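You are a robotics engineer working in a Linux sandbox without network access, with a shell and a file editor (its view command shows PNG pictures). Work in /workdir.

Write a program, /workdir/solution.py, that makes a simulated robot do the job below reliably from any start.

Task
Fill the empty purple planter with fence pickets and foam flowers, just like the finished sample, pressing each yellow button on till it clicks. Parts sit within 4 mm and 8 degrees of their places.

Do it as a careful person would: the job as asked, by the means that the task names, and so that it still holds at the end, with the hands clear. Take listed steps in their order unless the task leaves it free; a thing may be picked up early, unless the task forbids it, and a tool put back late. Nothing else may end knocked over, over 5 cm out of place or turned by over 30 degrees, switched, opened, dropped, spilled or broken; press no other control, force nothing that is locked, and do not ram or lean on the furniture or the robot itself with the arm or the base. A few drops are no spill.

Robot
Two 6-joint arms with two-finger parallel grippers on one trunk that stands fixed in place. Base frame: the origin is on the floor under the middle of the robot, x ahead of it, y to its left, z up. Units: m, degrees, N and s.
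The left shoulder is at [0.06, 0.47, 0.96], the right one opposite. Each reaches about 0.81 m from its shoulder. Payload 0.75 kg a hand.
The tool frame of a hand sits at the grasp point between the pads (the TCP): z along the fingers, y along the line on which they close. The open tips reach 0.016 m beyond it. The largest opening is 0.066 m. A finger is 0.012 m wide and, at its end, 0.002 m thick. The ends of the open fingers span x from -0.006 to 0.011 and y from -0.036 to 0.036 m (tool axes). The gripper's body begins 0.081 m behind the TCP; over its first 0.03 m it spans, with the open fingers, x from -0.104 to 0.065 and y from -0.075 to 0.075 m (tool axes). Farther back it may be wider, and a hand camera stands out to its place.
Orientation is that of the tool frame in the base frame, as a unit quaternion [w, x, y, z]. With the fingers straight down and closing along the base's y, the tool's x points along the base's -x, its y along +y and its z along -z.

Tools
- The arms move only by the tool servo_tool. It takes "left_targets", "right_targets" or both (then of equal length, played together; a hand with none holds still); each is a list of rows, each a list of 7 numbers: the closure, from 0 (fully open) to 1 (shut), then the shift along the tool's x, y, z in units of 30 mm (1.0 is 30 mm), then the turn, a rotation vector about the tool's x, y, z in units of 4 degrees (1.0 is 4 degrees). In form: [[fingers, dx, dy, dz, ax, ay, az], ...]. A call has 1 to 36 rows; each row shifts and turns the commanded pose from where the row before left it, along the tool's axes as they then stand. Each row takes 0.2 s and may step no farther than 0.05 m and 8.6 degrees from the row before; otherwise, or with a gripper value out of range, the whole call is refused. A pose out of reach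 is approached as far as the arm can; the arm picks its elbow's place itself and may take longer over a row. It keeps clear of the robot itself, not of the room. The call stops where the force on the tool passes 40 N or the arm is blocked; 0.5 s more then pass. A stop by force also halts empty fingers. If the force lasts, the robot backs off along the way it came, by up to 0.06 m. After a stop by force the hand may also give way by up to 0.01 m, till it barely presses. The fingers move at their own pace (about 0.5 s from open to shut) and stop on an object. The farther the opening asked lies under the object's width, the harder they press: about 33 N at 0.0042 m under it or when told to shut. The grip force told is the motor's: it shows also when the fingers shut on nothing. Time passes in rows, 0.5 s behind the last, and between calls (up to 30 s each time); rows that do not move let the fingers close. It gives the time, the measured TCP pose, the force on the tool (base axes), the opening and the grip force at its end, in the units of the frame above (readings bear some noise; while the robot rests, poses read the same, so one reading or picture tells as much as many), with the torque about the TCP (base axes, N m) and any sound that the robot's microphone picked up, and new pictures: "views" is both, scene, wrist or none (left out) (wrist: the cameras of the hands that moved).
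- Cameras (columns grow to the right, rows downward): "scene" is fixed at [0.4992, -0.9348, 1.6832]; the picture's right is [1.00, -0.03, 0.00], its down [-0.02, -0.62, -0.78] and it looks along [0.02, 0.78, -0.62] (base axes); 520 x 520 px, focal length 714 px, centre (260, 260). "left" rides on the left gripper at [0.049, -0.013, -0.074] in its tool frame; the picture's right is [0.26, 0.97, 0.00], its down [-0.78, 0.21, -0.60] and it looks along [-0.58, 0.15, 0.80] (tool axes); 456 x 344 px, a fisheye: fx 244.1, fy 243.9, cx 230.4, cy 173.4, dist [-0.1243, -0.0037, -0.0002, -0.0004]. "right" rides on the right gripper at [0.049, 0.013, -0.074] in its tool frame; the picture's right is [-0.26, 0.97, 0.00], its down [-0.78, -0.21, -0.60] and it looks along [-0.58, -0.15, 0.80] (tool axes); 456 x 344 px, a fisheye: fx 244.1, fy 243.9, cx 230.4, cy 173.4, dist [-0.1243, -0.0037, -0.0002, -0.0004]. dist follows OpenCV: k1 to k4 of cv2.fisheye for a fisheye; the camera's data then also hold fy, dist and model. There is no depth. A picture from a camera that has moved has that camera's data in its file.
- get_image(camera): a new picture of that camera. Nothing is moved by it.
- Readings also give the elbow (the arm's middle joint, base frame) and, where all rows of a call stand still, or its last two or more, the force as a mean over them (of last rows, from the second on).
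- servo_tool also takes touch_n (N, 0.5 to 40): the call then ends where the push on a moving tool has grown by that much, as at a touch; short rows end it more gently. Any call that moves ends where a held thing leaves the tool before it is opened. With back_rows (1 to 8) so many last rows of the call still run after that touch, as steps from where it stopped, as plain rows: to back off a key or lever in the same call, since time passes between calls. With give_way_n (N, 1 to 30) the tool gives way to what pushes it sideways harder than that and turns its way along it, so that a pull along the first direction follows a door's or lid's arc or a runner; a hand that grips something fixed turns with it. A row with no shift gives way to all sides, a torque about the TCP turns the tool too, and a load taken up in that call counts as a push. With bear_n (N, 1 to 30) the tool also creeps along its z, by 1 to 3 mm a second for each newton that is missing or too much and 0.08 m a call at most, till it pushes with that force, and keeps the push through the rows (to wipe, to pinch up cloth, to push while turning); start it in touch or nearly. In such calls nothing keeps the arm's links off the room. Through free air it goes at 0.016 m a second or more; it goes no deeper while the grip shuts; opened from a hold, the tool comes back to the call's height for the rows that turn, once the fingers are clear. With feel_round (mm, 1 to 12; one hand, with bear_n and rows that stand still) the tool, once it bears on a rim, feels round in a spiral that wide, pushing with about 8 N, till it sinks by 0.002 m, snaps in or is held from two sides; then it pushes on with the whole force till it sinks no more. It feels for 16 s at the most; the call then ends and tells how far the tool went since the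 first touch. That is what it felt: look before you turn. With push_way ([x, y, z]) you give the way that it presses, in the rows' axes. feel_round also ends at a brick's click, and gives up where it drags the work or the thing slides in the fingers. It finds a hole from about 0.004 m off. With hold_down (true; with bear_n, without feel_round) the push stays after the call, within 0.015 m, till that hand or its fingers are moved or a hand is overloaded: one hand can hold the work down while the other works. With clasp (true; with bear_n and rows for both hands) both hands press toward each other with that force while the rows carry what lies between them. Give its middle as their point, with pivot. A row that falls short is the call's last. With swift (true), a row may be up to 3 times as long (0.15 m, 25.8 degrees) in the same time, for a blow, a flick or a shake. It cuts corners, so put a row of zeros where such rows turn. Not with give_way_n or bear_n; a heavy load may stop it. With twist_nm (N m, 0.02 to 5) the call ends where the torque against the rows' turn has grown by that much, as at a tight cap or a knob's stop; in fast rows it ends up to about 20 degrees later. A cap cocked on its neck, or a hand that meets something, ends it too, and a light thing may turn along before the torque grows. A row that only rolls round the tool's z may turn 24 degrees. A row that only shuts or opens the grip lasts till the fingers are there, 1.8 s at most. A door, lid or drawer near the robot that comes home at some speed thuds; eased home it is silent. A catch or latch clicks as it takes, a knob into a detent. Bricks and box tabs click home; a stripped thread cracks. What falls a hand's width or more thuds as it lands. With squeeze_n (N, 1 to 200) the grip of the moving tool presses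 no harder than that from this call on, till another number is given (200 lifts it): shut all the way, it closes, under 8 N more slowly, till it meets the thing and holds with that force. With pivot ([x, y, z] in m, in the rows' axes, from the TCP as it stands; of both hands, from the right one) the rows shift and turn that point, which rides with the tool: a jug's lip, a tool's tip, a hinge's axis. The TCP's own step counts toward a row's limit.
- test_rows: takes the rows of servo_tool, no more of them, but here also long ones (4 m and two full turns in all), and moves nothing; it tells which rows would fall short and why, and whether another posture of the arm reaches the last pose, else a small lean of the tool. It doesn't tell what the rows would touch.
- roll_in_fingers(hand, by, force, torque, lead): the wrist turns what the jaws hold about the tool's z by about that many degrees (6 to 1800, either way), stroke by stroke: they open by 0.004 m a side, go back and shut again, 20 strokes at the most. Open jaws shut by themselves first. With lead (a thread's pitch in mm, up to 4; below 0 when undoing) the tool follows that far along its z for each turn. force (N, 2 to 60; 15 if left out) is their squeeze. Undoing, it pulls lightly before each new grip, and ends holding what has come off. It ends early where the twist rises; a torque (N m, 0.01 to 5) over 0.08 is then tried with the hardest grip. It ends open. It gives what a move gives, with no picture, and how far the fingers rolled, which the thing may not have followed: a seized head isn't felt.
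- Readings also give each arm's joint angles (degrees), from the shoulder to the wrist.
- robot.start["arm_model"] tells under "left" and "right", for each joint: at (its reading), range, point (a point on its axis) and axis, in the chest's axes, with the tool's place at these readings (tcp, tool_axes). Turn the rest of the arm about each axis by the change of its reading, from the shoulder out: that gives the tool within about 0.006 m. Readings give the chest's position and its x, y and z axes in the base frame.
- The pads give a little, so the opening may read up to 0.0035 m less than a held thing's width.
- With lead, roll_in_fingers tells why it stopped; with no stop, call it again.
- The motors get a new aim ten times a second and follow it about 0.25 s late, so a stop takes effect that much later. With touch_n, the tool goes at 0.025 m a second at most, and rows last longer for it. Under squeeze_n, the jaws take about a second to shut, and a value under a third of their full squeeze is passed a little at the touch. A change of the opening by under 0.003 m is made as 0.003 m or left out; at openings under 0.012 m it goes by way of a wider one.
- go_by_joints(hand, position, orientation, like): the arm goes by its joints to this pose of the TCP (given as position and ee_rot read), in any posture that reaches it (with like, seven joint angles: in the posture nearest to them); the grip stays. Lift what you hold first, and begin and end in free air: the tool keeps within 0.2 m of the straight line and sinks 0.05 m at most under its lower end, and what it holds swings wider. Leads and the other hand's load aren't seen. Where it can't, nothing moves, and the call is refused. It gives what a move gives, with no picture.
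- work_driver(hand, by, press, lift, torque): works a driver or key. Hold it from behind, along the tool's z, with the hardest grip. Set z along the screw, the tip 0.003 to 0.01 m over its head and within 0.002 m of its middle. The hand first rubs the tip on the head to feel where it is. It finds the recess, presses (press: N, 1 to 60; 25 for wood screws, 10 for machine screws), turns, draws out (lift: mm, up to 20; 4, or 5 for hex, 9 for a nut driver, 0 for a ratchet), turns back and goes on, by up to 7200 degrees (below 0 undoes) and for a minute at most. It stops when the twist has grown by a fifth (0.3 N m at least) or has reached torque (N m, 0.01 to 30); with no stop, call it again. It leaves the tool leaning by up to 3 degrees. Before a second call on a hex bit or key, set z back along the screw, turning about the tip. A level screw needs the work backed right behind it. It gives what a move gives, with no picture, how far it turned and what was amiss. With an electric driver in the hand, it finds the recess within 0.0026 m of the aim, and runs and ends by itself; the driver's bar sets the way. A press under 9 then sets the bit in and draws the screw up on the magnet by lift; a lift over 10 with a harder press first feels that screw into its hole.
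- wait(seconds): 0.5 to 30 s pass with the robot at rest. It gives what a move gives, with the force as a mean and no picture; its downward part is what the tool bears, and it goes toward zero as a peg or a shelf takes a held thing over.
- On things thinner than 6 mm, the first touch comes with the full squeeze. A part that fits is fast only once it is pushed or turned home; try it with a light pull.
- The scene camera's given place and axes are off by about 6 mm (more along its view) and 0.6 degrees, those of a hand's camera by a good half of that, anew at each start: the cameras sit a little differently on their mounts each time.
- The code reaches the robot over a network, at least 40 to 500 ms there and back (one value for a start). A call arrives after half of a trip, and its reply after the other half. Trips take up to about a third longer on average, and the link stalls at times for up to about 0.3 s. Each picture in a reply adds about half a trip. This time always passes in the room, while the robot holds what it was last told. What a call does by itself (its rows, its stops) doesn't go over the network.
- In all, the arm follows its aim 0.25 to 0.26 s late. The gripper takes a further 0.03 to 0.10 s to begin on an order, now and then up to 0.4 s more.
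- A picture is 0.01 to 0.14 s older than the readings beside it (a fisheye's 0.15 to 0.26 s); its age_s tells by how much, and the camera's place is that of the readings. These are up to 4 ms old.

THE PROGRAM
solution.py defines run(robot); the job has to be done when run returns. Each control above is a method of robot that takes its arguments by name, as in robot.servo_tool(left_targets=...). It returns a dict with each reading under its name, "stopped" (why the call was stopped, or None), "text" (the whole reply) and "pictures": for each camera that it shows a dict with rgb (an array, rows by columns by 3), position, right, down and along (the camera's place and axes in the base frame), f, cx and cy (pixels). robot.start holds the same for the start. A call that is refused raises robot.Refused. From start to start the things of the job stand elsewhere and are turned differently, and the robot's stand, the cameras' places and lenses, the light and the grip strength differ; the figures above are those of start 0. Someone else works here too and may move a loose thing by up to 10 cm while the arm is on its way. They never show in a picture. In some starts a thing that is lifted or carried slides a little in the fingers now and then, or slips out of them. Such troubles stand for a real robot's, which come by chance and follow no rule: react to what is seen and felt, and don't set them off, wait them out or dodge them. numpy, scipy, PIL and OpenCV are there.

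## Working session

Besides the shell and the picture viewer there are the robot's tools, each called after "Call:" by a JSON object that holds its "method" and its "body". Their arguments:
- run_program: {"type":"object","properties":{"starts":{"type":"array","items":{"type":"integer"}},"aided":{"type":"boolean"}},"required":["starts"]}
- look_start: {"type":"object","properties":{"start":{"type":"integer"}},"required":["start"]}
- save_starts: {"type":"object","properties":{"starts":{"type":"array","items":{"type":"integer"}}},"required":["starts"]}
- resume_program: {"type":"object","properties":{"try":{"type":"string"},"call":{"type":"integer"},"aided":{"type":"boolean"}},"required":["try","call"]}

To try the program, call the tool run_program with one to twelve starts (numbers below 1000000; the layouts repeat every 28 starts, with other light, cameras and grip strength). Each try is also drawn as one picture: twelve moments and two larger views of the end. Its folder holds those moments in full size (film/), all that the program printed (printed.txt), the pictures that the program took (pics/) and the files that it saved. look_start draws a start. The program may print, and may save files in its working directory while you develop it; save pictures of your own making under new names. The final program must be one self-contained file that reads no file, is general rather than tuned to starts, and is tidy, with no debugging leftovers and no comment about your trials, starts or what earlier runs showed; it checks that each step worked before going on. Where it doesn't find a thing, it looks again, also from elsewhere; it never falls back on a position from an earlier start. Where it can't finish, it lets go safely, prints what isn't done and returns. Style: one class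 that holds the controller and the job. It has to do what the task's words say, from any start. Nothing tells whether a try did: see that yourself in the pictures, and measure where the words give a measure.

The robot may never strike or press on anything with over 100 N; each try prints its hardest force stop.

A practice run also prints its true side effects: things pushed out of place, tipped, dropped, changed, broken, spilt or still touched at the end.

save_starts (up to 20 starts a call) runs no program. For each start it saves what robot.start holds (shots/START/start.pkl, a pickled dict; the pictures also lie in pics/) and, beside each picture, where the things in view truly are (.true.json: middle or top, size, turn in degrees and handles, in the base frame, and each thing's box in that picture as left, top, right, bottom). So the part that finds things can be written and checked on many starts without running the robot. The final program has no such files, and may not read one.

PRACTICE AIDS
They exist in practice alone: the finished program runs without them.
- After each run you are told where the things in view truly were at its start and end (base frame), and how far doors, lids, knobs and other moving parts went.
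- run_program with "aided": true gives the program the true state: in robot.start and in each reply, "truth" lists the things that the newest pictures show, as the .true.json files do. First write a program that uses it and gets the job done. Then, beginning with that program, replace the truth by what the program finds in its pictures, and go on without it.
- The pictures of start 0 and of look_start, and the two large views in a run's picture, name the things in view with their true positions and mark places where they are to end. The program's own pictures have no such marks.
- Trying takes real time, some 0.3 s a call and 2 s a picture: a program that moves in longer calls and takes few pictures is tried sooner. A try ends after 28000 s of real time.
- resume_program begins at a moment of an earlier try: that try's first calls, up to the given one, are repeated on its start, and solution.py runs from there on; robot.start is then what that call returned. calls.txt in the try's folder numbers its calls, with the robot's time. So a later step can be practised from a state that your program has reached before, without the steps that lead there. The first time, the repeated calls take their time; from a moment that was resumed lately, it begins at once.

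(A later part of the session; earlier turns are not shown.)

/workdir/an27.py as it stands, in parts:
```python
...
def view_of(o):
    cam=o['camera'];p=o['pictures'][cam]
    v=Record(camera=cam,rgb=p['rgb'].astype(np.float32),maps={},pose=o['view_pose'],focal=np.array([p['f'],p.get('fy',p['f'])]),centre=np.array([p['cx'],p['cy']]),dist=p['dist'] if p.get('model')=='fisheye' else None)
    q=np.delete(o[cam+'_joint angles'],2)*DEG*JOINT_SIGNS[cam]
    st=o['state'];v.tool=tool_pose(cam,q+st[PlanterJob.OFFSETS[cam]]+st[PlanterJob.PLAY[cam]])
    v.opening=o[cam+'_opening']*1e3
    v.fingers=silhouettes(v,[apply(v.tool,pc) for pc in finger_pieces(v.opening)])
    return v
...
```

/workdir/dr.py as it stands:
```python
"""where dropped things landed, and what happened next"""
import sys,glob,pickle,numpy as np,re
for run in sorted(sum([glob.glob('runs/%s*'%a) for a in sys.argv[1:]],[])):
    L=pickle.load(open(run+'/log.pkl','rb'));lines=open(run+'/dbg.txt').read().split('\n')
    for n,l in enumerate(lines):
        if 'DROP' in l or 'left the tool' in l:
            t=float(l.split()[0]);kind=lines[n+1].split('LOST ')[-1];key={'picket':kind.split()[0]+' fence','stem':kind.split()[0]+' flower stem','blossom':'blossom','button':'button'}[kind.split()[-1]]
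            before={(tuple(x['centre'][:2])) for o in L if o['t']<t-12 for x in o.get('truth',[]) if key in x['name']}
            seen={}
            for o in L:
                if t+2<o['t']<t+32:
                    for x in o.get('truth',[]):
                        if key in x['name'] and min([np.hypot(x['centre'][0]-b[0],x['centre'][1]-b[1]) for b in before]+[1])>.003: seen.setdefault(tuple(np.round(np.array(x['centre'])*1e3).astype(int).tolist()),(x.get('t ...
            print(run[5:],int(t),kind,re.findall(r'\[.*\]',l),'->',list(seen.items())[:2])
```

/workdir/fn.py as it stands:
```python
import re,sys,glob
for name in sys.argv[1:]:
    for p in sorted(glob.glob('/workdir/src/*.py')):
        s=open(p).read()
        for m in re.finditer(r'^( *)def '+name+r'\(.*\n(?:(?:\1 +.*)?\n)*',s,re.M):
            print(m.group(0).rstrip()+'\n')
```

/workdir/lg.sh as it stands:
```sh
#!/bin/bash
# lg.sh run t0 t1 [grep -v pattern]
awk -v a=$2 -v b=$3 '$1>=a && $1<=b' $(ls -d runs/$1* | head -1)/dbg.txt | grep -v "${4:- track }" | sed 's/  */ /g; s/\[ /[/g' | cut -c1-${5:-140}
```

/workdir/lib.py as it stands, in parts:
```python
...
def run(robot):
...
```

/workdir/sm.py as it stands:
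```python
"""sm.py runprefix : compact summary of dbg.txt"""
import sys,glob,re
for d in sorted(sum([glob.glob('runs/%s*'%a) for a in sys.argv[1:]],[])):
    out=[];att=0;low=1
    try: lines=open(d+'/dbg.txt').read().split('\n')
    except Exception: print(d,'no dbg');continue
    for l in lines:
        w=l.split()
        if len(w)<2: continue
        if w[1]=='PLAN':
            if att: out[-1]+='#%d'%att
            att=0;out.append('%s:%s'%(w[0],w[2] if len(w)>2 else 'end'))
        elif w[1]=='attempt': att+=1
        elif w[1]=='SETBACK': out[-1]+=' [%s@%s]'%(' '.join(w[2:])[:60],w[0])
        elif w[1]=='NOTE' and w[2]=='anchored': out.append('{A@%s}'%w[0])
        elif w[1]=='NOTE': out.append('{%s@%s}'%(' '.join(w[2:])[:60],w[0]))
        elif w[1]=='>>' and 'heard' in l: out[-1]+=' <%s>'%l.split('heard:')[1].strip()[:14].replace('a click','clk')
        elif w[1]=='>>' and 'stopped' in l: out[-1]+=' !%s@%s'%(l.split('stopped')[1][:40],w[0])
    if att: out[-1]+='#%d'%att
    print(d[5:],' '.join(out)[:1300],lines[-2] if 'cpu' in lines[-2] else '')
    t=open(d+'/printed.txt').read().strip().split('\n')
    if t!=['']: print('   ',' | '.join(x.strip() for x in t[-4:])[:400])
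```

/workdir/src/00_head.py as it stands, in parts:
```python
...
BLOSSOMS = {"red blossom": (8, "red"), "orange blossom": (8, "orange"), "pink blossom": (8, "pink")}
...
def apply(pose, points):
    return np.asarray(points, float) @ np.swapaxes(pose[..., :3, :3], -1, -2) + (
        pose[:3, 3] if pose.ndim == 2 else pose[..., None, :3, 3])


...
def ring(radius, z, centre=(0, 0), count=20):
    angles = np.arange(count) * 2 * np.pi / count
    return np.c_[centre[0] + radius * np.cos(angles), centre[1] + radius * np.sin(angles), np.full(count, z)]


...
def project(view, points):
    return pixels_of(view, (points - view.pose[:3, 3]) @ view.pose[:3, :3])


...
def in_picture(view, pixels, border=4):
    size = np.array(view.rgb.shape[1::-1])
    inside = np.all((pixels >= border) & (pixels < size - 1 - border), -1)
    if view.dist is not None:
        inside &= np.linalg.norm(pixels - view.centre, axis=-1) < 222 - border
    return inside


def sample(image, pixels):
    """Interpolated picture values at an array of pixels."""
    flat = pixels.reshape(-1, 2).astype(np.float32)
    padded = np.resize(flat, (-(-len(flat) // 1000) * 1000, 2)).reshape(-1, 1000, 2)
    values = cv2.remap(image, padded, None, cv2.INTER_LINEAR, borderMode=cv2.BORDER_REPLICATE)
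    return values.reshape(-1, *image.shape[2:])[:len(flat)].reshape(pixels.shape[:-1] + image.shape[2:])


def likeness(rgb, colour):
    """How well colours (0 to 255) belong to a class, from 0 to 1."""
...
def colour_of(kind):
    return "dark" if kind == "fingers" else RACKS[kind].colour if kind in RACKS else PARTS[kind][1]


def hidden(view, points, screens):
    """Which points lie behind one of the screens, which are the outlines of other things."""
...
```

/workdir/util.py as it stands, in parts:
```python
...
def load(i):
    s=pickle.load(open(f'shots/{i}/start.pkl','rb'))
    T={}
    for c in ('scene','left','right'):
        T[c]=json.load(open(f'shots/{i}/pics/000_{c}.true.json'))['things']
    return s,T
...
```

Call:
{"method": "run_program", "body": {"starts": [206,218,220,221,222,223], "aided": true}}

```text
start 206: the program ran to its end; ended at 3848 s after 3108 calls; force stops 0; side effects: none; picture: runs/030_start206/film.png
truly, at the start (base frame, m): doll planter middle [0.473, 0.145, 0.778], turned 74.0 degrees; short fence picket middle [0.49, -0.123, 0.816], turned -109.0 degrees; tall fence picket middle [0.475, -0.166, 0.828], turned -109.0 degrees; tall fence picket middle [0.518, -0.038, 0.828], turned -109.0 degrees; short fence picket middle [0.505, -0.081, 0.816], turned -109.0 degrees; medium flower stem middle [0.461, -0.09, 0.81], turned -109.0 degrees; foam blossom middle [0.347, -0.109, 0.764], turned -91.0 degrees; tall flower stem middle [0.443, -0.142, 0.823], turned -109.0 degrees; foam blossom middle [0.353, 0.164, 0.764], turned -11.0 degrees; short flower stem middle [0.478, -0.037, 0.799], turned -109.0 degrees; foam blossom middle [0.343, 0.295, 0.764], turned -20.0 degrees; flower button middle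 [0.386, -0.033, 0.766], turned -19.0 degrees; flower button middle [0.32, 0.057, 0.766], turned -18.0 degrees; flower button middle [0.364, 0.041, 0.766], turned 119.0 degrees; stick holder middle [0.481, -0.097, 0.771], turned -109.0 degrees; sample planter middle [0.455, 0.399, 0.829], turned -73.0 degrees
truly, at the end (base frame, m): doll planter middle [0.473, 0.145, 0.778], turned 74.0 degrees; short fence picket middle [0.432, 0.086, 0.822], turned -106.0 degrees; tall fence picket middle [0.444, 0.13, 0.834], turned -106.0 degrees; tall fence picket middle [0.509, 0.158, 0.798], turned -106.0 degrees; short fence picket middle [0.471, 0.024, 0.762], turned -94.0 degrees; medium flower stem middle [0.322, -0.007, 0.773], turned -147.0 degrees; foam blossom middle [0.341, -0.04, 0.78], turned -60.0 degrees; tall flower stem middle [0.483, 0.145, 0.832], turned -32.0 degrees; foam blossom middle [0.482, 0.147, 0.881], turned 51.0 degrees; short flower stem middle [0.5, 0.194, 0.808], turned -61.0 degrees; foam blossom middle [0.5, 0.194, 0.834], turned 14.0 degrees; flower button middle [0.339, 0.036, 0.766], turned 94.0 degrees; flower button middle [0.5, 0.194, 0.844], turned 38.0 degrees; flower button middle [0.393, -0.084, 0.766], turned -50.0 degrees; sample planter middle [0.455, 0.399, 0.829], turned -73.0 degrees; foam strip middle [0.629, 0.515, 0.761], turned -91.0 degrees
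truly, parts that move: glue gun trigger slides from 0 (shut) to 10 (open) mm: -0 at the start, -0 to -0 on the way, -0 at the end; punch lever turns from 0 (shut) to 20 (open) degrees: -0 at the start, -0 to -0 on the way, -0 at the end; punch ram slides from 0 (shut) to 22 (open) mm: 22 at the start, 22 to 22 on the way, 22 at the end; punch catch drawer slides from 0 (shut) to 62 (open) mm: 0 at the start, 0 to 0 on the way, 0 at the end; right desk drawer slides from 0 (shut) to 320 (open) mm: 0 at the start, 0 to 0 on the way, 0 at the end; glue gun switch slides from 0 (shut) to 9 (open) mm: 0 at the start, 0 to 0 on the way, 0 at the end
Not done: the short picket at +67 mm along the planter.
Not done: the pink blossom at -55 mm along the planter.
Not done: the button at -55 mm along the planter.
Not done: the button at +0 mm along the planter.

start 218: the program ran to its end; ended at 1697 s after 1064 calls; force stops 0; side effects: none; picture: runs/030_start218/film.png
truly, at the start (base frame, m): doll planter middle [0.457, 0.086, 0.778], turned -73.0 degrees; short fence picket middle [0.457, -0.146, 0.816], turned -91.0 degrees; tall fence picket middle [0.456, -0.191, 0.828], turned -91.0 degrees; tall fence picket middle [0.459, -0.056, 0.828], turned -91.0 degrees; short fence picket middle [0.459, -0.101, 0.816], turned -91.0 degrees; medium flower stem middle [0.419, -0.122, 0.81], turned -91.0 degrees; foam blossom middle [0.346, 0.106, 0.764], turned 109.0 degrees; tall flower stem middle [0.418, -0.177, 0.823], turned -91.0 degrees; foam blossom middle [0.259, 0.056, 0.764], turned 121.0 degrees; short flower stem middle [0.42, -0.067, 0.799], turned -91.0 degrees; foam blossom middle [0.304, 0.215, 0.764], turned 143.0 degrees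; flower button middle [0.321, 0.045, 0.766], turned 120.0 degrees; flower button middle [0.287, -0.051, 0.766], turned -122.0 degrees; flower button middle [0.511, -0.063, 0.766], turned -164.0 degrees; stick holder middle [0.441, -0.123, 0.771], turned -91.0 degrees; sample planter middle [0.363, 0.409, 0.829], turned -81.0 degrees
truly, at the end (base frame, m): doll planter middle [0.457, 0.086, 0.778], turned -73.0 degrees; short fence picket middle [0.467, 0.163, 0.846], turned 107.0 degrees; tall fence picket middle [0.485, 0.071, 0.834], turned 107.0 degrees; tall fence picket middle [0.473, 0.115, 0.834], turned -73.0 degrees; short fence picket middle [0.498, 0.028, 0.822], turned -73.0 degrees; medium flower stem middle [0.43, 0.135, 0.819], turned -21.0 degrees; foam blossom middle [0.323, 0.197, 0.764], turned 112.0 degrees; tall flower stem middle [0.446, 0.082, 0.832], turned -27.0 degrees; foam blossom middle [0.445, 0.082, 0.881], turned -72.0 degrees; short flower stem middle [0.461, 0.029, 0.809], turned -65.0 degrees; foam blossom middle [0.46, 0.027, 0.834], turned -71.0 degrees; flower button middle [0.46, 0.027, 0.844], turned 142.0 degrees; flower button middle [0.446, 0.082, 0.891], turned -157.0 degrees; flower button middle [0.511, -0.063, 0.766], turned -164.0 degrees; sample planter middle [0.363, 0.409, 0.829], turned -81.0 degrees; foam strip middle [0.583, 0.52, 0.761], turned -95.0 degrees
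truly, parts that move: glue gun trigger slides from 0 (shut) to 10 (open) mm: -0 at the start, -0 to -0 on the way, -0 at the end; punch lever turns from 0 (shut) to 20 (open) degrees: -0 at the start, -0 to -0 on the way, -0 at the end; punch catch drawer slides from 0 (shut) to 62 (open) mm: 0 at the start, 0 to 0 on the way, 0 at the end; punch ram slides from 0 (shut) to 22 (open) mm: 22 at the start, 22 to 22 on the way, 22 at the end; glue gun switch slides from 0 (shut) to 9 (open) mm: 0 at the start, 0 to 0 on the way, 0 at the end; right desk drawer slides from 0 (shut) to 320 (open) mm: 0 at the start, 0 to 0 on the way, 0 at the end
Not done: the pink blossom at -55 mm along the planter.
Not done: the button at -55 mm along the planter.

start 220: the program ran to its end; ended at 1214 s after 683 calls; force stops 0; side effects: none; picture: runs/030_start220/film.png
truly, at the start (base frame, m): doll planter middle [0.478, 0.124, 0.778], turned -94.0 degrees; short fence picket middle [0.47, -0.136, 0.816], turned -94.0 degrees; tall fence picket middle [0.467, -0.181, 0.828], turned -94.0 degrees; tall fence picket middle [0.476, -0.046, 0.828], turned -94.0 degrees; short fence picket middle [0.473, -0.091, 0.816], turned -94.0 degrees; medium flower stem middle [0.433, -0.111, 0.81], turned -94.0 degrees; foam blossom middle [0.358, -0.102, 0.764], turned -54.0 degrees; tall flower stem middle [0.43, -0.166, 0.823], turned -94.0 degrees; foam blossom middle [0.338, 0.107, 0.764], turned 1.0 degrees; short flower stem middle [0.437, -0.056, 0.799], turned -94.0 degrees; foam blossom middle [0.282, 0.236, 0.764], turned 20.0 degrees; flower button middle [0.373, 0.187, 0.766], turned 77.0 degrees; flower button middle [0.273, 0.053, 0.766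], turned 140.0 degrees; flower button middle [0.398, 0.089, 0.766], turned 18.0 degrees; stick holder middle [0.455, -0.112, 0.771], turned -94.0 degrees; glue gun trigger middle [0.594, -0.063, 0.775], slid to -0.0 (shut 0.0, open 0.01)
truly, at the end (base frame, m): doll planter middle [0.478, 0.124, 0.778], turned -94.0 degrees; short fence picket middle [0.507, 0.19, 0.822], turned -93.0 degrees; tall fence picket middle [0.498, 0.101, 0.834], turned -94.0 degrees; tall fence picket middle [0.504, 0.145, 0.834], turned -94.0 degrees; short fence picket middle [0.498, 0.056, 0.822], turned -94.0 degrees; medium flower stem middle [0.444, 0.299, 0.807], turned -108.0 degrees; foam blossom middle [0.358, -0.102, 0.764], turned -54.0 degrees; tall flower stem middle [0.466, 0.124, 0.832], turned -19.0 degrees; foam blossom middle [0.466, 0.124, 0.881], turned 25.0 degrees; short flower stem middle [0.462, 0.07, 0.808], turned -63.0 degrees; foam blossom middle [0.462, 0.07, 0.834], turned 147.0 degrees; flower button middle [0.466, 0.124, 0.891], turned 102.0 degrees; flower button middle [0.273, 0.053, 0.766], turned 140.0 degrees; flower button middle [0.462, 0.07, 0.844], turned 38.0 degrees; sample planter middle [0.375, 0.388, 0.829], turned -63.0 degrees; foam strip middle [0.583, 0.52, 0.761], turned -95.0 degrees
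truly, parts that move: glue gun trigger slides from 0 (shut) to 10 (open) mm: -0 at the start, -0 to -0 on the way, -0 at the end; punch lever turns from 0 (shut) to 20 (open) degrees: -0 at the start, -0 to -0 on the way, -0 at the end; punch ram slides from 0 (shut) to 22 (open) mm: 22 at the start, 22 to 22 on the way, 22 at the end; punch catch drawer slides from 0 (shut) to 62 (open) mm: 0 at the start, 0 to 0 on the way, 0 at the end
Not done: the medium stem at -55 mm along the planter.
Not done: the pink blossom at -55 mm along the planter.
Not done: the button at -55 mm along the planter.

start 221: the program ran to its end; ended at 1152 s after 780 calls; force stops 0; side effects: none; picture: runs/030_start221/film.png
truly, at the start (base frame, m): doll planter middle [0.48, 0.113, 0.778], turned -88.0 degrees; short fence picket middle [0.419, -0.121, 0.816], turned -84.0 degrees; tall fence picket middle [0.423, -0.166, 0.828], turned -84.0 degrees; tall fence picket middle [0.41, -0.031, 0.828], turned -84.0 degrees; short fence picket middle [0.415, -0.076, 0.816], turned -84.0 degrees; medium flower stem middle [0.378, -0.102, 0.81], turned -84.0 degrees; foam blossom middle [0.37, 0.112, 0.764], turned -2.0 degrees; tall flower stem middle [0.384, -0.157, 0.823], turned -84.0 degrees; foam blossom middle [0.395, 0.204, 0.764], turned 72.0 degrees; short flower stem middle [0.373, -0.048, 0.799], turned -84.0 degrees; foam blossom middle [0.319, 0.299, 0.764], turned 58.0 degrees; flower button middle [0.309, -0.138, 0.766], turned 115.0 degrees; flower button middle [0.265, -0.083, 0.766], turned -33.0 degrees; flower button middle [0.483, -0.206, 0.766], turned -47.0 degrees; stick holder middle [0.4, -0.1, 0.771], turned -84.0 degrees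; sample planter middle [0.442, 0.342, 0.829], turned -88.0 degrees
truly, at the end (base frame, m): doll planter middle [0.48, 0.113, 0.778], turned -88.0 degrees; short fence picket middle [0.507, 0.046, 0.822], turned -88.0 degrees; tall fence picket middle [0.505, 0.136, 0.834], turned -88.0 degrees; tall fence picket middle [0.505, 0.091, 0.834], turned -88.0 degrees; short fence picket middle [0.361, -0.078, 0.784], turned -85.0 degrees; medium flower stem middle [0.466, 0.167, 0.819], turned -89.0 degrees; foam blossom middle [0.467, 0.168, 0.856], turned 152.0 degrees; tall flower stem middle [0.468, 0.113, 0.832], turned 137.0 degrees; foam blossom middle [0.468, 0.113, 0.881], turned 91.0 degrees; short flower stem middle [0.471, 0.057, 0.808], turned -48.0 degrees; foam blossom middle [0.47, 0.057, 0.834], turned -142.0 degrees; flower button middle [0.468, 0.113, 0.891], turned -116.0 degrees; flower button middle [0.466, 0.167, 0.866], turned 42.0 degrees; flower button middle [0.471, 0.057, 0.844], turned 6.0 degrees; sample planter middle [0.442, 0.342, 0.829], turned -88.0 degrees; foam strip middle [0.583, 0.52, 0.761], turned -95.0 degrees
truly, parts that move: glue gun trigger slides from 0 (shut) to 10 (open) mm: -0 at the start, -0 to -0 on the way, -0 at the end; punch lever turns from 0 (shut) to 20 (open) degrees: -0 at the start, -0 to -0 on the way, -0 at the end; punch ram slides from 0 (shut) to 22 (open) mm: 22 at the start, 22 to 22 on the way, 22 at the end; punch catch drawer slides from 0 (shut) to 62 (open) mm: 0 at the start, 0 to 0 on the way, 0 at the end
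Not done: the short picket at -67 mm along the planter.

start 222: the program ran to its end; ended at 1500 s after 1261 calls; force stops 0; side effects: none; picture: runs/030_start222/film.png
truly, at the start (base frame, m): doll planter middle [0.482, 0.004, 0.778], turned -91.0 degrees; short fence picket middle [0.486, -0.253, 0.816], turned -90.0 degrees; tall fence picket middle [0.485, -0.298, 0.828], turned -90.0 degrees; tall fence picket middle [0.485, -0.163, 0.828], turned -90.0 degrees; short fence picket middle [0.486, -0.208, 0.816], turned -90.0 degrees; medium flower stem middle [0.447, -0.231, 0.81], turned -90.0 degrees; foam blossom middle [0.397, -0.082, 0.764], turned -179.0 degrees; tall flower stem middle [0.447, -0.286, 0.823], turned -90.0 degrees; foam blossom middle [0.379, 0.067, 0.764], turned -36.0 degrees; short flower stem middle [0.447, -0.176, 0.799], turned -90.0 degrees; foam blossom middle [0.286, 0.027, 0.764], turned 2.0 degrees; flower button middle [0.364, -0.025, 0.766], turned 113.0 degrees; flower button middle [0.438, 0.139, 0.766], turned 6.0 degrees; flower button middle [0.309, -0.07, 0.766], turned 81.0 degrees; sample planter middle [0.436, 0.318, 0.829], turned -68.0 degrees; punch lever middle [0.617, 0.135, 0.847], turned to -0.0 degrees (shut 0.0, open 20.0)
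truly, at the end (base frame, m): doll planter middle [0.48, 0.007, 0.778], turned -89.0 degrees; short fence picket middle [0.503, 0.075, 0.822], turned 91.0 degrees; tall fence picket middle [0.502, -0.015, 0.834], turned -88.0 degrees; tall fence picket middle [0.506, 0.03, 0.834], turned -89.0 degrees; short fence picket middle [0.375, -0.059, 0.766], turned -52.0 degrees; medium flower stem middle [0.467, 0.062, 0.819], turned -28.0 degrees; foam blossom middle [0.397, -0.082, 0.764], turned -179.0 degrees; tall flower stem middle [0.468, 0.007, 0.832], turned -104.0 degrees; foam blossom middle [0.469, 0.008, 0.881], turned -90.0 degrees; short flower stem middle [0.469, -0.048, 0.808], turned -73.0 degrees; foam blossom middle [0.469, -0.047, 0.834], turned -88.0 degrees; flower button middle [0.468, 0.008, 0.891], turned 147.0 degrees; flower button middle [0.438, 0.139, 0.766], turned 6.0 degrees; flower button middle [0.469, -0.048, 0.844], turned 35.0 degrees; sample planter middle [0.436, 0.318, 0.829], turned -68.0 degrees; foam strip middle [0.583, 0.42, 0.761], turned -95.0 degrees
truly, parts that move: punch lever turns from 0 (shut) to 20 (open) degrees: -0 at the start, -0 to -0 on the way, -0 at the end; glue gun trigger slides from 0 (shut) to 10 (open) mm: -0 at the start, -0 to -0 on the way, -0 at the end; punch ram slides from 0 (shut) to 22 (open) mm: 22 at the start, 22 to 22 on the way, 22 at the end; glue gun switch slides from 0 (shut) to 9 (open) mm: 0 at the start, 0 to 0 on the way, 0 at the end; punch catch drawer slides from 0 (shut) to 62 (open) mm: 0 at the start, 0 to 0 on the way, 0 at the end; right desk drawer slides from 0 (shut) to 320 (open) mm: 0 at the start, 0 to 0 on the way, 0 at the end
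Not done: the short picket at +67 mm along the planter.
Not done: the pink blossom at -55 mm along the planter.
Not done: the button at -55 mm along the planter.

start 223: the program ran to its end; ended at 1091 s after 655 calls; force stops 0; side effects: none; picture: runs/030_start223/film.png
truly, at the start (base frame, m): doll planter middle [0.42, 0.049, 0.778], turned -94.0 degrees; short fence picket middle [0.444, -0.181, 0.816], turned -94.0 degrees; tall fence picket middle [0.44, -0.225, 0.828], turned -94.0 degrees; tall fence picket middle [0.449, -0.091, 0.828], turned -94.0 degrees; short fence picket middle [0.447, -0.136, 0.816], turned -94.0 degrees; medium flower stem middle [0.406, -0.156, 0.81], turned -94.0 degrees; foam blossom middle [0.304, -0.072, 0.764], turned -3.0 degrees; tall flower stem middle [0.403, -0.211, 0.823], turned -94.0 degrees; foam blossom middle [0.276, 0.087, 0.764], turned 159.0 degrees; short flower stem middle [0.41, -0.101, 0.799], turned -94.0 degrees; foam blossom middle [0.32, -0.004, 0.764], turned -8.0 degrees; flower button middle [0.345, -0.231, 0.766], turned -38.0 degrees; flower button middle [0.346, 0.103, 0.766], turned -9.0 degrees; flower button middle [0.505, 0.074, 0.766], turned 146.0 degrees; stick holder middle [0.428, -0.157, 0.771], turned -94.0 degrees; sample planter middle [0.386, 0.323, 0.829], turned -110.0 degrees
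truly, at the end (base frame, m): doll planter middle [0.42, 0.049, 0.778], turned -94.0 degrees; short fence picket middle [0.439, -0.021, 0.822], turned -94.0 degrees; tall fence picket middle [0.446, 0.069, 0.834], turned -94.0 degrees; tall fence picket middle [0.515, 0.065, 0.788], turned -95.0 degrees; short fence picket middle [0.449, 0.114, 0.822], turned -94.0 degrees; medium flower stem middle [0.408, 0.161, 0.787], turned 112.0 degrees; foam blossom middle [0.304, -0.072, 0.764], turned -3.0 degrees; tall flower stem middle [0.409, 0.05, 0.832], turned -110.0 degrees; foam blossom middle [0.408, 0.05, 0.881], turned 145.0 degrees; short flower stem middle [0.405, -0.005, 0.808], turned -79.0 degrees; foam blossom middle [0.405, -0.005, 0.834], turned -34.0 degrees; flower button middle [0.405, -0.005, 0.844], turned 41.0 degrees; flower button middle [0.409, 0.05, 0.891], turned 38.0 degrees; flower button middle [0.505, 0.074, 0.766], turned 146.0 degrees; sample planter middle [0.386, 0.323, 0.829], turned -110.0 degrees; foam strip middle [0.579, 0.415, 0.761], turned -91.0 degrees
truly, parts that move: glue gun trigger slides from 0 (shut) to 10 (open) mm: -0 at the start, -0 to -0 on the way, -0 at the end; punch lever turns from 0 (shut) to 20 (open) degrees: -0 at the start, -0 to -0 on the way, -0 at the end; punch ram slides from 0 (shut) to 22 (open) mm: 22 at the start, 22 to 22 on the way, 22 at the end; punch catch drawer slides from 0 (shut) to 62 (open) mm: 0 at the start, 0 to 0 on the way, 0 at the end; right desk drawer slides from 0 (shut) to 320 (open) mm: 0 at the start, 0 to 0 on the way, 0 at the end
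Not done: the tall picket at +22 mm along the planter.
Not done: the medium stem at -55 mm along the planter.
Not done: the pink blossom at -55 mm along the planter.
Not done: the button at -55 mm along the planter.
```

```bash
cd /workdir; python3 dr.py 030 | cut -c1-200; python3 sm.py 030_start206 030_start218 030_start222 | grep -v "Not done" | sed 's/=[0-9]*//g; s/ <snap>//g' | cut -c1-1100
```

```text
030_start206 238 short picket ['[428.66  87.03 814.87]'] -> [((471, 24, 762), (90, [0.76, 0.764]))]
030_start206 450 tall picket ['[453.6  172.43 813.28]'] -> [((476, 167, 849), (21, [0.79, 0.908]))]
030_start206 608 pink blossom [] -> [((344, -108, 764), (0, [0.76, 0.768]))]
030_start206 654 pink blossom [] -> []
030_start206 754 button ['[464.82  89.08 888.21]'] -> [((474, 89, 867), (3, [0.861, 0.874]))]
030_start218 235 tall picket ['[ 459.4  -188.19  812.6 ]'] -> [((451, -192, 828), (9, [0.766, 0.89]))]
030_start218 453 short picket ['[456.6  154.68 819.55]'] -> [((467, 162, 846), (1, [0.796, 0.896])), ((467, 163, 846), (0, [0.796, 0.896]))]
030_start206 71:mst-55:L36/4#1 132:sst+55:L31/4#2 203:spi+67:L48/20>p-67 {DROP short picket [428.66 87.03 814.87]@238} [the short picket is not where it should be@242] 253:rbl+55:L0/42 [the red blossom is not where it should be@265] 277:rbl+55:L10/42#1 318:bbu+55:L0/17#1 366:tst+0:L42/8#1 421:tpi+22:L36/20 {DROP tall picket [453.6 172.43 813.28]@450} [the tall picket is not where it should be@454] 464:spi-67:R48/20>h-67#1 523:spi-67:L42/20#1 590:pbl-55:L25/42 ! in row 5 (left hand): the held thing le@608 [the pink blossom is not where it should be@608] 627:pbl-55:L31/42 ! in row 4 (left hand): the held thing le@654 [the pink blossom is not where it should be@654] 674:pbl-55:L18/42#1 729:bbu-55:L10/17 {DROP button [464.82 89.08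 888.21]@754} [the button is not where it should be@758] 768:bbu-55:L10/17 [the button doesn't go on@1048]#8 1061:bbu-55:L0/17 [the button doesn't go on@1302]#8 1316:bbu-55:L18/17 {rack not tracked@1418} [the button doesn't go on@1542]#8 1583:bbu-55:L18/17 [the pink blossom is not where it should be@1642] {adrift [ 0.11 -4.68 -2.89 0.15 -0.28 -0.35]@1650} {A@165
030_start218 70:tpi-22:L36/20#2 162:spi+67:R31/20#1 217:tpi+22:R10/20>h-67 {DROP tall picket [ 459.4 -188.19 812.6 ]@235} [the tall picket is not where it should be@240] 251:tpi+22:R18/20>h-67#1 311:tpi+22:R48/20#1 369:spi-67:R0/20>h-67#1 412:spi-67:L42/20 {DROP short picket [456.6 154.68 819.55]@453} [the short picket is not where it should be@458] ! in row 4 (left hand): the held thing le@460 512:mst-55:L36/4#2 584:sst+55:L25/4#1 635:rbl+55:L25/42 {bears [0.3 0.24 3.48] [-6.1 11.1 22.7]@650}#1 687:tst+0:R42/8#3 776:pbl-55:L0/42 [the pink blossom is not where it should be@789] 873:pbl-55:L10/42 [the pink blossom is not where it should be@881] 963:pbl-55:L18/42 [the pink blossom is not where it should be@972] 1055:pbl-55:L25/42 [the pink blossom is not where it should be@1067] 1150:pbl-55:L31/42 [the pink blossom is not where it should be@1160] 1247:pbl-55:L0/42 [the pink blossom is not where it should be@1255] 1339:pbl-55:L36/42 [the pink blossom is not where it should be@1350] 1436:pbl-55:L10/42 [the pink blossom is not where it should be@1444] 1526:bbu+55:R25/17#1 1572:obl+0:L36/4
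030_start222 74:tpi-22:R42/20#1 135:spi+67:R18/20 {DROP short picket [441.85 -61.08 915.7 ]@164} [the short picket is not where it should be@169] 180:spi-67:R25/4>p+22#1 253:spi-67:L56/20 {rack not tracked@268} {rack not tracked@278} [the short picket has moved@283] 283:spi-67:L56/20 [the short picket doesn't go in@683]#29 781:spi-67:L48/20#2 855:mst-55:R31/4#1 910:pbl-55:L36/42 {bears [ 0.33 -3.22 10.76] [-6.3 7.4 19.2]@932} [the fingers don't get to the pink blossom@933] 933:pbl-55:L31/42 {bears [ 0.14 -0.62 4.94] [-14.4 20.5 19.2]@950} [the fingers don't get to the pink blossom@951] 951:pbl-55:L25/42 {bears [ 0.02 -1.24 5.9 ] [-11. 14.6 20.3]@966} [the fingers don't get to the pink blossom@966] 966:pbl-55:L25/42 {bears [-0.06 -2.22 6.55] [ 0.1 -9.5 20.8]@984} [the fingers don't get to the pink blossom@984] 984:pbl-55:L42/42 {bears [-1.4 -2.54 4.22] [-7.2 -4. 22.6]@1001} [the fingers don't get to the pink blossom@1002] 1002:pbl-55:L31/42 {bears [ 0.45 -1.81 5.56] [ 6.3 -15.6 18.6]@1019} [the fingers don't get to the pink blossom@1020] 1020:pbl-55:L36/42 {bears [-0.26 -1.66 4.71] [-Traceback (most recent call last):
  File "/workdir/dr.py", line 7, in <module>
    t=float(l.split()[0]);kind=lines[n+1].split('LOST ')[-1];key={'picket':kind.split()[0]+' fence','stem':kind.split()[0]+' flower stem','blossom':'blossom','button':'button'}[kind.split()[-1]]
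                                                                 ~~~~~~~~~~~~~~~~~~~~~~~~~~~~~~~~~~~~~~~~~~~~~~~~~~~~~~~~~~~~~~~~~~~~~~~~~~~~~~~~~~~~~~~~~~~~~~~~~~~~~~~~~~~~~~~^^^^^^^^^^^^^^^^^^
KeyError: '0.13]'
```

```bash
cd /workdir && sed -i "s/if 'DROP' in l or 'left the tool' in l:/if ('DROP' in l or 'left the tool' in l) and 'LOST' in lines[n+1]:/" dr.py && python3 dr.py 030 | cut -c1-170 | tail -n +8; ./lg.sh 030_start218 776 890 "probe|spin|track" 130 | head -24
```

```text
030_start220 216 short picket ['[472.24 -46.55 804.98]'] -> [((478, -47, 816), (0, [0.766, 0.866]))]
030_start220 638 medium stem ['[439.17 298.68 919.93]'] -> [((444, 299, 807), (0, [0.76, 0.855]))]
030_start220 1127 orange blossom ['[465.85 133.25 896.38]'] -> [((472, 130, 881), (4, [0.875, 0.887]))]
030_start221 177 short picket ['[409.06 -73.5  808.29]'] -> [((360, -78, 784), (90, [0.782, 0.786]))]
030_start221 541 tall stem ['[341.05 107.27 919.63]'] -> [((321, 55, 766), (88, [0.753, 0.78]))]
030_start221 959 button ['[461.6  166.22 877.26]'] -> [((466, 167, 867), (0, [0.861, 0.873]))]
030_start222 164 short picket ['[441.85 -61.08 915.7 ]'] -> [((379, -62, 767), (90, [0.76, 0.774]))]
030_start222 1140 red blossom ['[466.68 -50.84 849.81]'] -> [((469, -47, 834), (0, [0.83, 0.838]))]
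030_start223 183 tall picket ['[440.05  71.4  815.07]'] -> [((514, 65, 788), (100, [0.775, 0.801]))]
030_start223 510 medium stem ['[409.36 103.76 825.84]'] -> [((408, 160, 787), (124, [0.752, 0.821]))]
030_start223 928 button ['[401.53  -4.5  854.05]'] -> [((405, -6, 845), (0, [0.839, 0.851]))]
776 track 575 right planter True 0.88 50 0.61 [0.17 0.22 0.39 0.19 -0.08 -0.09]
776 track 575 right holder None 1.0 14 [0. 0. 0. 0. 0. 0.]
776 locate 575 tall stem 0.19/58/0.0 *0.66/53/0.0 [0.35 1.2 -0.19 2.89 -1.46 -0.2 ]
776 PLAN pbl-55:L0/42=10 obl+0:L36/42=13 bbu+0:L0/17=10 bbu-55:L0/17=10 bbu+55:R18/17=31
789 track 579 left planter True 0.99 146 3.71 [-1.01 -1.62 -0.1 0.13 0.12 -0.1 ]
789 track 579 left holder True 1.0 60 5.24 [-0.74 0.37 -1.32 0.32 -0.05 0.01]
789 locate 579 pink blossom 0.36/58/0.0 0.29/58/0.0 [4.22 -1.38 0. 0.01 -0.02 1.82]
789 LOST pink blossom
789 SETBACK the pink blossom is not where it should be
794 track 581 left planter True 0.93 96 7.59 [-2.55 0.87 -0.64 0.12 -0.01 0.11]
794 track 581 left holder None 0.0 0 [0. 0. 0. 0. 0. 0.]
794 track 581 left sample True 0.98 60 1.54 [0.75 0.17 -0.16 -0.32 -0.09 -0.14]
798 track 583 left planter True 0.98 89 0.76 [0.21 -0.07 0.55 0.27 -0.22 0.01]
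798 track 583 left holder True 1.0 89 3.05 [-0.84 -0.21 -0.52 0.2 -0.46 -0.16]
800 track 585 left planter True 0.96 75 2.61 [-1.14 0.53 -0.59 0.09 -0.24 -0.19]
800 track 585 left holder True 1.0 85 1.32 [-0.51 -0.34 0.26 -0.16 -0.1 -0.19]
800 track 585 left sample None 1.0 16 [0. 0. 0. 0. 0. 0.]
800 locate 585 pink blossom 0.00/39/0.0 0.03/40/0.0 [-0.58 -0.83 -0.33 -0.26 -0.09 5.1 ]
800 locate 585 pink blossom 0.02/45/0.0 0.05/44/0.0 [0.13 -0.66 0. 0.38 0.03 -7.95]
800 locate 585 pink blossom 0.00/0/0.0 0.00/0/0.0 [0. 0. 0. 0. 0. 0.]
800 search pink blossom [426.93 136.21 852. ] 0 91.39
810 track 588 right planter None 1.0 26 [0. 0. 0. 0. 0. 0.]
810 track 588 right holder True 0.98 184 2.67 [-0.76 -1.31 0.95 -0.17 -0.05 -0.03]
810 track 588 right sample None 0.0 0 [0. 0. 0. 0. 0. 0.]
```

```bash
cd /workdir && python3 show.py 030_start218 776 890 i=579,585 c=2 s=2 o=1 crop=60,0,400,230; python3 - <<'E'
from dev import *
from an27 import view_of
L=pickle.load(open('runs/030_start218/log.pkl','rb'))
for k in (579,585):
    v=view_of(L[k]);px=project(v,np.array([323,197,768.])+ring(12,0,count=6));c=sample(v.rgb,px)
    print(np.round(c).astype(int).tolist(), np.round(cv2.cvtColor(c[None].astype(np.float32)/255,cv2.COLOR_RGB2HSV)[0].mean(0),2))
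E
grep "track 57[0-9] left\|table pink" runs/030_start218/dbg.txt | head -8
```

```text
2
[[168, 94, 99], [176, 99, 101], [171, 95, 101], [170, 97, 101], [167, 94, 99], [179, 99, 105]] [356.41   0.44   0.67]
[[145, 78, 84], [166, 99, 101], [164, 95, 101], [141, 75, 80], [160, 83, 88], [155, 80, 83]] [356.32   0.45   0.61]
70 table pink blossom 340.0 108.0 0.50084835
789   track 579 left planter True 0.99 146 3.71 [-1.01 -1.62 -0.1   0.13  0.12 -0.1 ]
789   track 579 left holder True 1.0 60 5.24 [-0.74  0.37 -1.32  0.32 -0.05  0.01]
837 table pink blossom 342.0 106.0 0.7224633
873 table pink blossom 342.0 106.0 0.51162404
928 table pink blossom 340.0 106.0 0.51879877
963 table pink blossom 344.0 108.0 0.45285097
1019 table pink blossom 340.0 106.0 0.54572713
```

View /workdir/v/a.png

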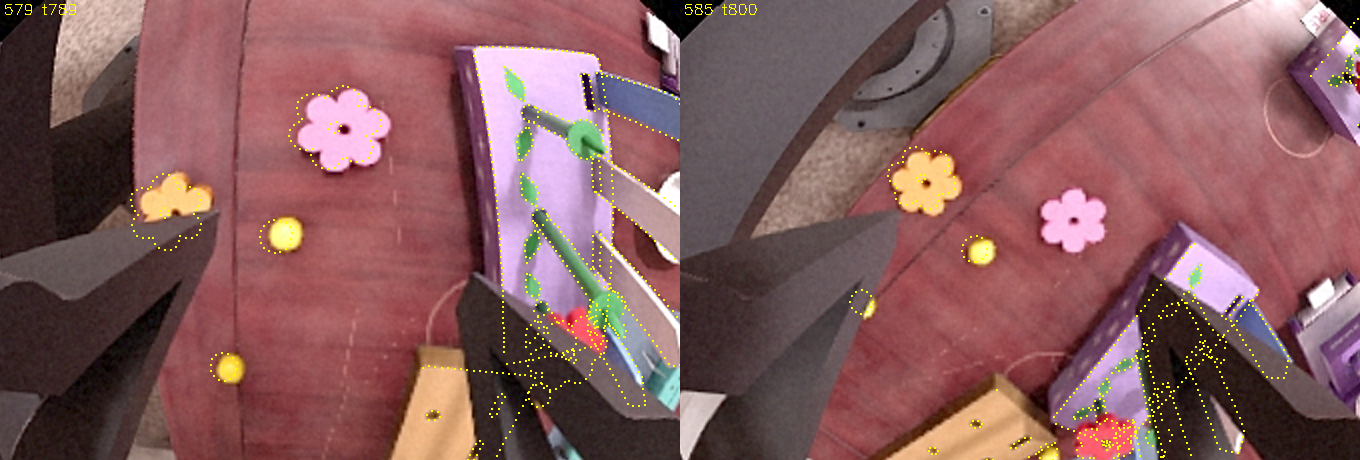

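```bash
cd /workdir && cat > c1.py <<'E'
from dev import *
from an27 import view_of
from multiprocessing import Pool
def one(run):
    L=pickle.load(open(run+'/log.pkl','rb'));rows=[]
    for o in L[:900]:
        if 'view_pose' not in o or o['camera']=='scene' or not o.get('parts'): continue
        v=None
        for kind,pose,s in o['parts']:
            if (kind in BLOSSOMS or kind=='button') and pose is not None and pose[2,3]<764 and np.linalg.norm(pose[:3,3]-o['view_pose'][:3,3])<400:
                if not any(np.hypot(*(np.array(t['centre'][:2])*1e3-pose[:2,3]))<16 and kind.split()[-1] in t['name'] for t in o['truth']): continue
                v=v or view_of(o)
                pts=apply(pose,ring(11,8,count=8) if kind in BLOSSOMS else ring(2,10,count=4));px=project(v,pts)
                if not in_picture(v,px,25).all() or hidden(v,pts,v.fingers).any(): continue
                c=sample(v.rgb,px)
                if c.std(0).max()>14 or c.max()<70: continue
                rows.append((run[5:],v.camera,kind,np.median(c,0)))
    return rows
if __name__=='__main__':
    runs=[r for r in sorted(glob.glob('runs/02[1-9]*')+glob.glob('runs/03*')) if os.path.exists(r+'/log.pkl')]
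    with Pool(2) as p: rows=sum(p.map(one,runs,1),[])
    pickle.dump(rows,open('c1.pkl','wb'))
E
python3 c1.py; cat > c2.py <<'E'
from dev import *
rows=pickle.load(open('c1.pkl','rb'))
for kind in [*BLOSSOMS,'button']:
    G={}
    for r,c,k,rgb in rows:
        if k==kind: G.setdefault((r,c),[]).append(rgb)
    res=[]
    for key,a in G.items():
        if len(a)<3: continue
        a=np.array(a);h=cv2.cvtColor(a[None].astype(np.float32)/255,cv2.COLOR_RGB2HSV)[0];h[:,0]=(h[:,0]+180)%360-180
        res.append((np.percentile(likeness(a,colour_of(kind)),30),key,np.median(h,0),np.percentile(h[:,1],15)))
    H=np.array([r[2] for r in res]);print(kind,len(res),'min',H.min(0),'max',H.max(0))
    for l,key,h,s in sorted(res,key=lambda r:r[0])[:4]: print('   %.2f'%l,key,h,'%.2f'%s)
E
python3 c2.py
```

```text
red blossom 27 min [-134.1     0.33    0.27] max [-2.97  0.84  1.  ]
   0.00 ('029_start214', 'right') [-134.1     0.33    0.27] 0.33
   0.30 ('028_start197', 'right') [-4.83  0.8   0.75] 0.39
   0.30 ('030_start218', 'left') [-7.03  0.61  1.  ] 0.61
   1.00 ('021_start21', 'left') [-2.97  0.8   0.91] 0.78
orange blossom 38 min [25.54  0.57  0.63] max [36.46  0.86  1.  ]
   0.29 ('030_start218', 'left') [36.46  0.57  1.  ] 0.53
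   0.87 ('029_start209', 'right') [30.49  0.66  0.97] 0.63
   0.90 ('029_start214', 'right') [27.92  0.82  0.99] 0.56
   1.00 ('021_start12', 'left') [28.23  0.7   0.93] 0.64
pink blossom 39 min [-51.48   0.28   0.73] max [-15.11   0.61   1.  ]
   0.00 ('029_start214', 'left') [-15.82   0.56   0.79] 0.27
   0.00 ('030_start218', 'left') [-51.48   0.28   1.  ] 0.22
   0.75 ('021_start21', 'left') [-15.11   0.58   0.9 ] 0.50
   1.00 ('021_start12', 'right') [-29.68   0.5    0.88] 0.50
button 54 min [-30.45   0.04   0.55] max [56.96  0.82  1.  ]
   0.00 ('028_start198', 'right') [17.42  0.54  0.8 ] 0.20
   0.00 ('029_start209', 'right') [8.03 0.46 0.77] 0.20
   0.00 ('029_start213', 'right') [8.53 0.45 0.55] 0.20
   0.00 ('029_start214', 'right') [15.46  0.29  0.56] 0.29
```

```bash
cd /workdir && python3 fn.py colour_map grid relay_spots free_patches obstacles rate_spot is_upright turned spread; sed -n 1,22p src/00_head.py | grep import
```

```text
def colour_map(view, colour):
    if colour not in view.maps:
        view.maps[colour] = likeness(cv2.GaussianBlur(view.rgb, (0, 0), 0.6), colour)
    return view.maps[colour]

def grid(*spans, step):
    """Shifts that fill a box with these half widths."""
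    return np.array(list(product(*[np.arange(-(span // step), span // step + 1) * step for span in spans])), float)

    def relay_spots(self, kind):
        """Where a part could be set down for the other hand or for another grasp."""
        row = SLOT_X if kind in PICKETS else HOLE_X if kind in STEMS else ()
        spots = [self.station(self.racks[name], x) for name in ("holder", "planter") for x in row]
        yaws = np.arange(8) * np.pi / 4 if kind in STICKS else [0]
        for x, y in self.free_patches(PARTS[kind][0] / 2 + 10 if kind in STICKS else 38):
            spots += [Record(carrier=None, x=None, pose=lying_pose(kind, x, y, yaw), sunk=0) for yaw in yaws]
        return spots

    def free_patches(self, radius):
        """Points on the table, among the things of the job, with nothing known within that radius."""
        points = grid(200, 400, 0, step=10) + (400, 50, TABLE)
        margins = np.array([cv2.pointPolygonTest(self.area, point, True) for point in points[:, :2].tolist()]) + 25
        for rack in self.racks.values():
            margins = np.minimum(margins, gaps_to_rack(points, rack.kind, self.pose_of(rack)))
        for part in self.parts:
            if part.carrier is None and part.pose is not None:
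                balls = bulk_of(part.kind, part.pose)
                margins = np.minimum(margins, np.min(np.linalg.norm(points[:, None] - balls[:, :3], axis=2) - balls[:, 3], 1))
        patches = []
        for index in np.argsort(abs(points[:, 1]) + 0.5 * abs(points[:, 0] - 320) - np.minimum(margins, radius + 30)):
            if margins[index] > radius and all(np.linalg.norm(points[index, :2] - other) > 60 for other in patches):
                patches.append(points[index, :2])
        return patches[:5]

    def obstacles(self):
        """All parts where they are and all goals as if filled; each is a list of balls."""
        things = [part for part in self.parts if part.pose is not None and part.carrier not in HANDS]
        things += [goal for goal in self.goals if goal.part is None]
        return Record(things=things, balls=[bulk_of(thing.kind, self.spot_pose(thing)) for thing in things])

    def rate_spot(self, kind, spot, obstacles, grasps, placing, spare_reach=3):
        """What each hand, grasp and spin of the part cost at a spot, and their gaps to the obstacles."""
        pose = self.spot_pose(spot)
        tools = pose @ spins_of(kind)[None] @ np.array([option.pose for option in grasps])[:, None]
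        cost = []
        for hand in HANDS:
            outward = unit((pose[:3, 3] - SHOULDERS[hand]) * (1, 1, 0))
            upright, leaning = (np.maximum(*[posture_cost(joints_for(hand, shifted(tools, reach * outward + lift * UP)))
                                             for lift in (0, (spot.sunk or PIN) + 8)])
                                for reach in (spare_reach, spare_reach - 10))
            cost.append(np.minimum(upright, leaning + 14))
        cost = np.array(cost)
        if placing and spot.sunk:  # the hand's camera has to see the stick's foot
            feet = np.array([invert(option.pose)[:3, 3] for option in grasps])
            cost[:, feet[:, 0] - 49 > 0.06 * (feet[:, 2] + 74)] = np.inf
        which = np.nonzero(np.isfinite(cost).any(0))
        tools, openings = tools[which], np.array([option.opening for option in grasps])[which[0]]
        points = np.array([apply(tool, hand_points(opening)) for tool, opening in zip(tools, openings)])
        points = points.reshape(len(tools), len(hand_points(0)), 3)
        fixed = np.where(points[:, :4, 2].min(1) < TABLE - 2.5, -np.inf, points[:, 8:, 2].min(1) - TABLE)
        for rack in self.racks.values():
            fixed = np.minimum(fixed, gaps_to_rack(points, rack.kind, self.pose_of(rack)).min(1))
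        # The far side of the desk is cluttered and the robot's own frame is on the near side.
        ahead = np.where(points[..., 2] < SAFE_HEIGHT, points[..., 0], pose[0, 3])
        beyond = np.maximum(ahead.max(1) - max(490, pose[0, 3] + 25), 0) + 2 * np.maximum(215 - ahead.min(1), 0)
        cost[:, which[0], which[1]] += 2 * (beyond / 25) ** 2
        gaps = np.full((len(tools), len(obstacles.things)), np.inf)
        for column, (thing, balls) in enumerate(zip(obstacles.things, obstacles.balls)):
            same_flower = spot.x is not None and self.rack_of(thing) is self.rack_of(spot) and thing.x == spot.x
            near = np.linalg.norm(balls[:, :2] - pose[:2, 3], axis=1).min() < 260
            if near and len(tools) and thing is not spot and not same_flower:
                distances = gaps_to_hand(apply(invert(tools), balls[:, :3]), openings[:, None])
                gaps[:, column] = np.min(distances - balls[:, 3], 1)
        return Record(cost=cost + np.array([option.cost for option in grasps])[:, None], which=which, gaps=gaps, fixed=fixed)

def is_upright(pose):
    return pose[2, 2] > 0.9

def turned(pose, turn, pivot):
    """The pose turned about a point by a rotation vector (or by each of several)."""
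    rotation = spin(turn)
    return frame(rotation, pivot - rotation @ pivot) @ pose

def spread(shift, turn, axes=np.eye(3), lever=(0, 0, 0)):
    """A pose's covariance from standard deviations (mm, degrees) along the given axes.

    The lever leads from the point that the pose turns about to its origin."""
    root = np.kron(np.eye(2), axes) * np.r_[np.ones(3) * shift, np.ones(3) * turn * DEG]
    root[:3] += np.cross(root[3:].T, lever).T
    return root @ root.T

from functools import lru_cache
from itertools import islice, permutations, product
from types import SimpleNamespace as Record
import cv2
import numpy as np
from scipy.ndimage import gaussian_filter1d
from scipy.spatial.transform import Rotation
import pickle, time, traceback  #DBG
```

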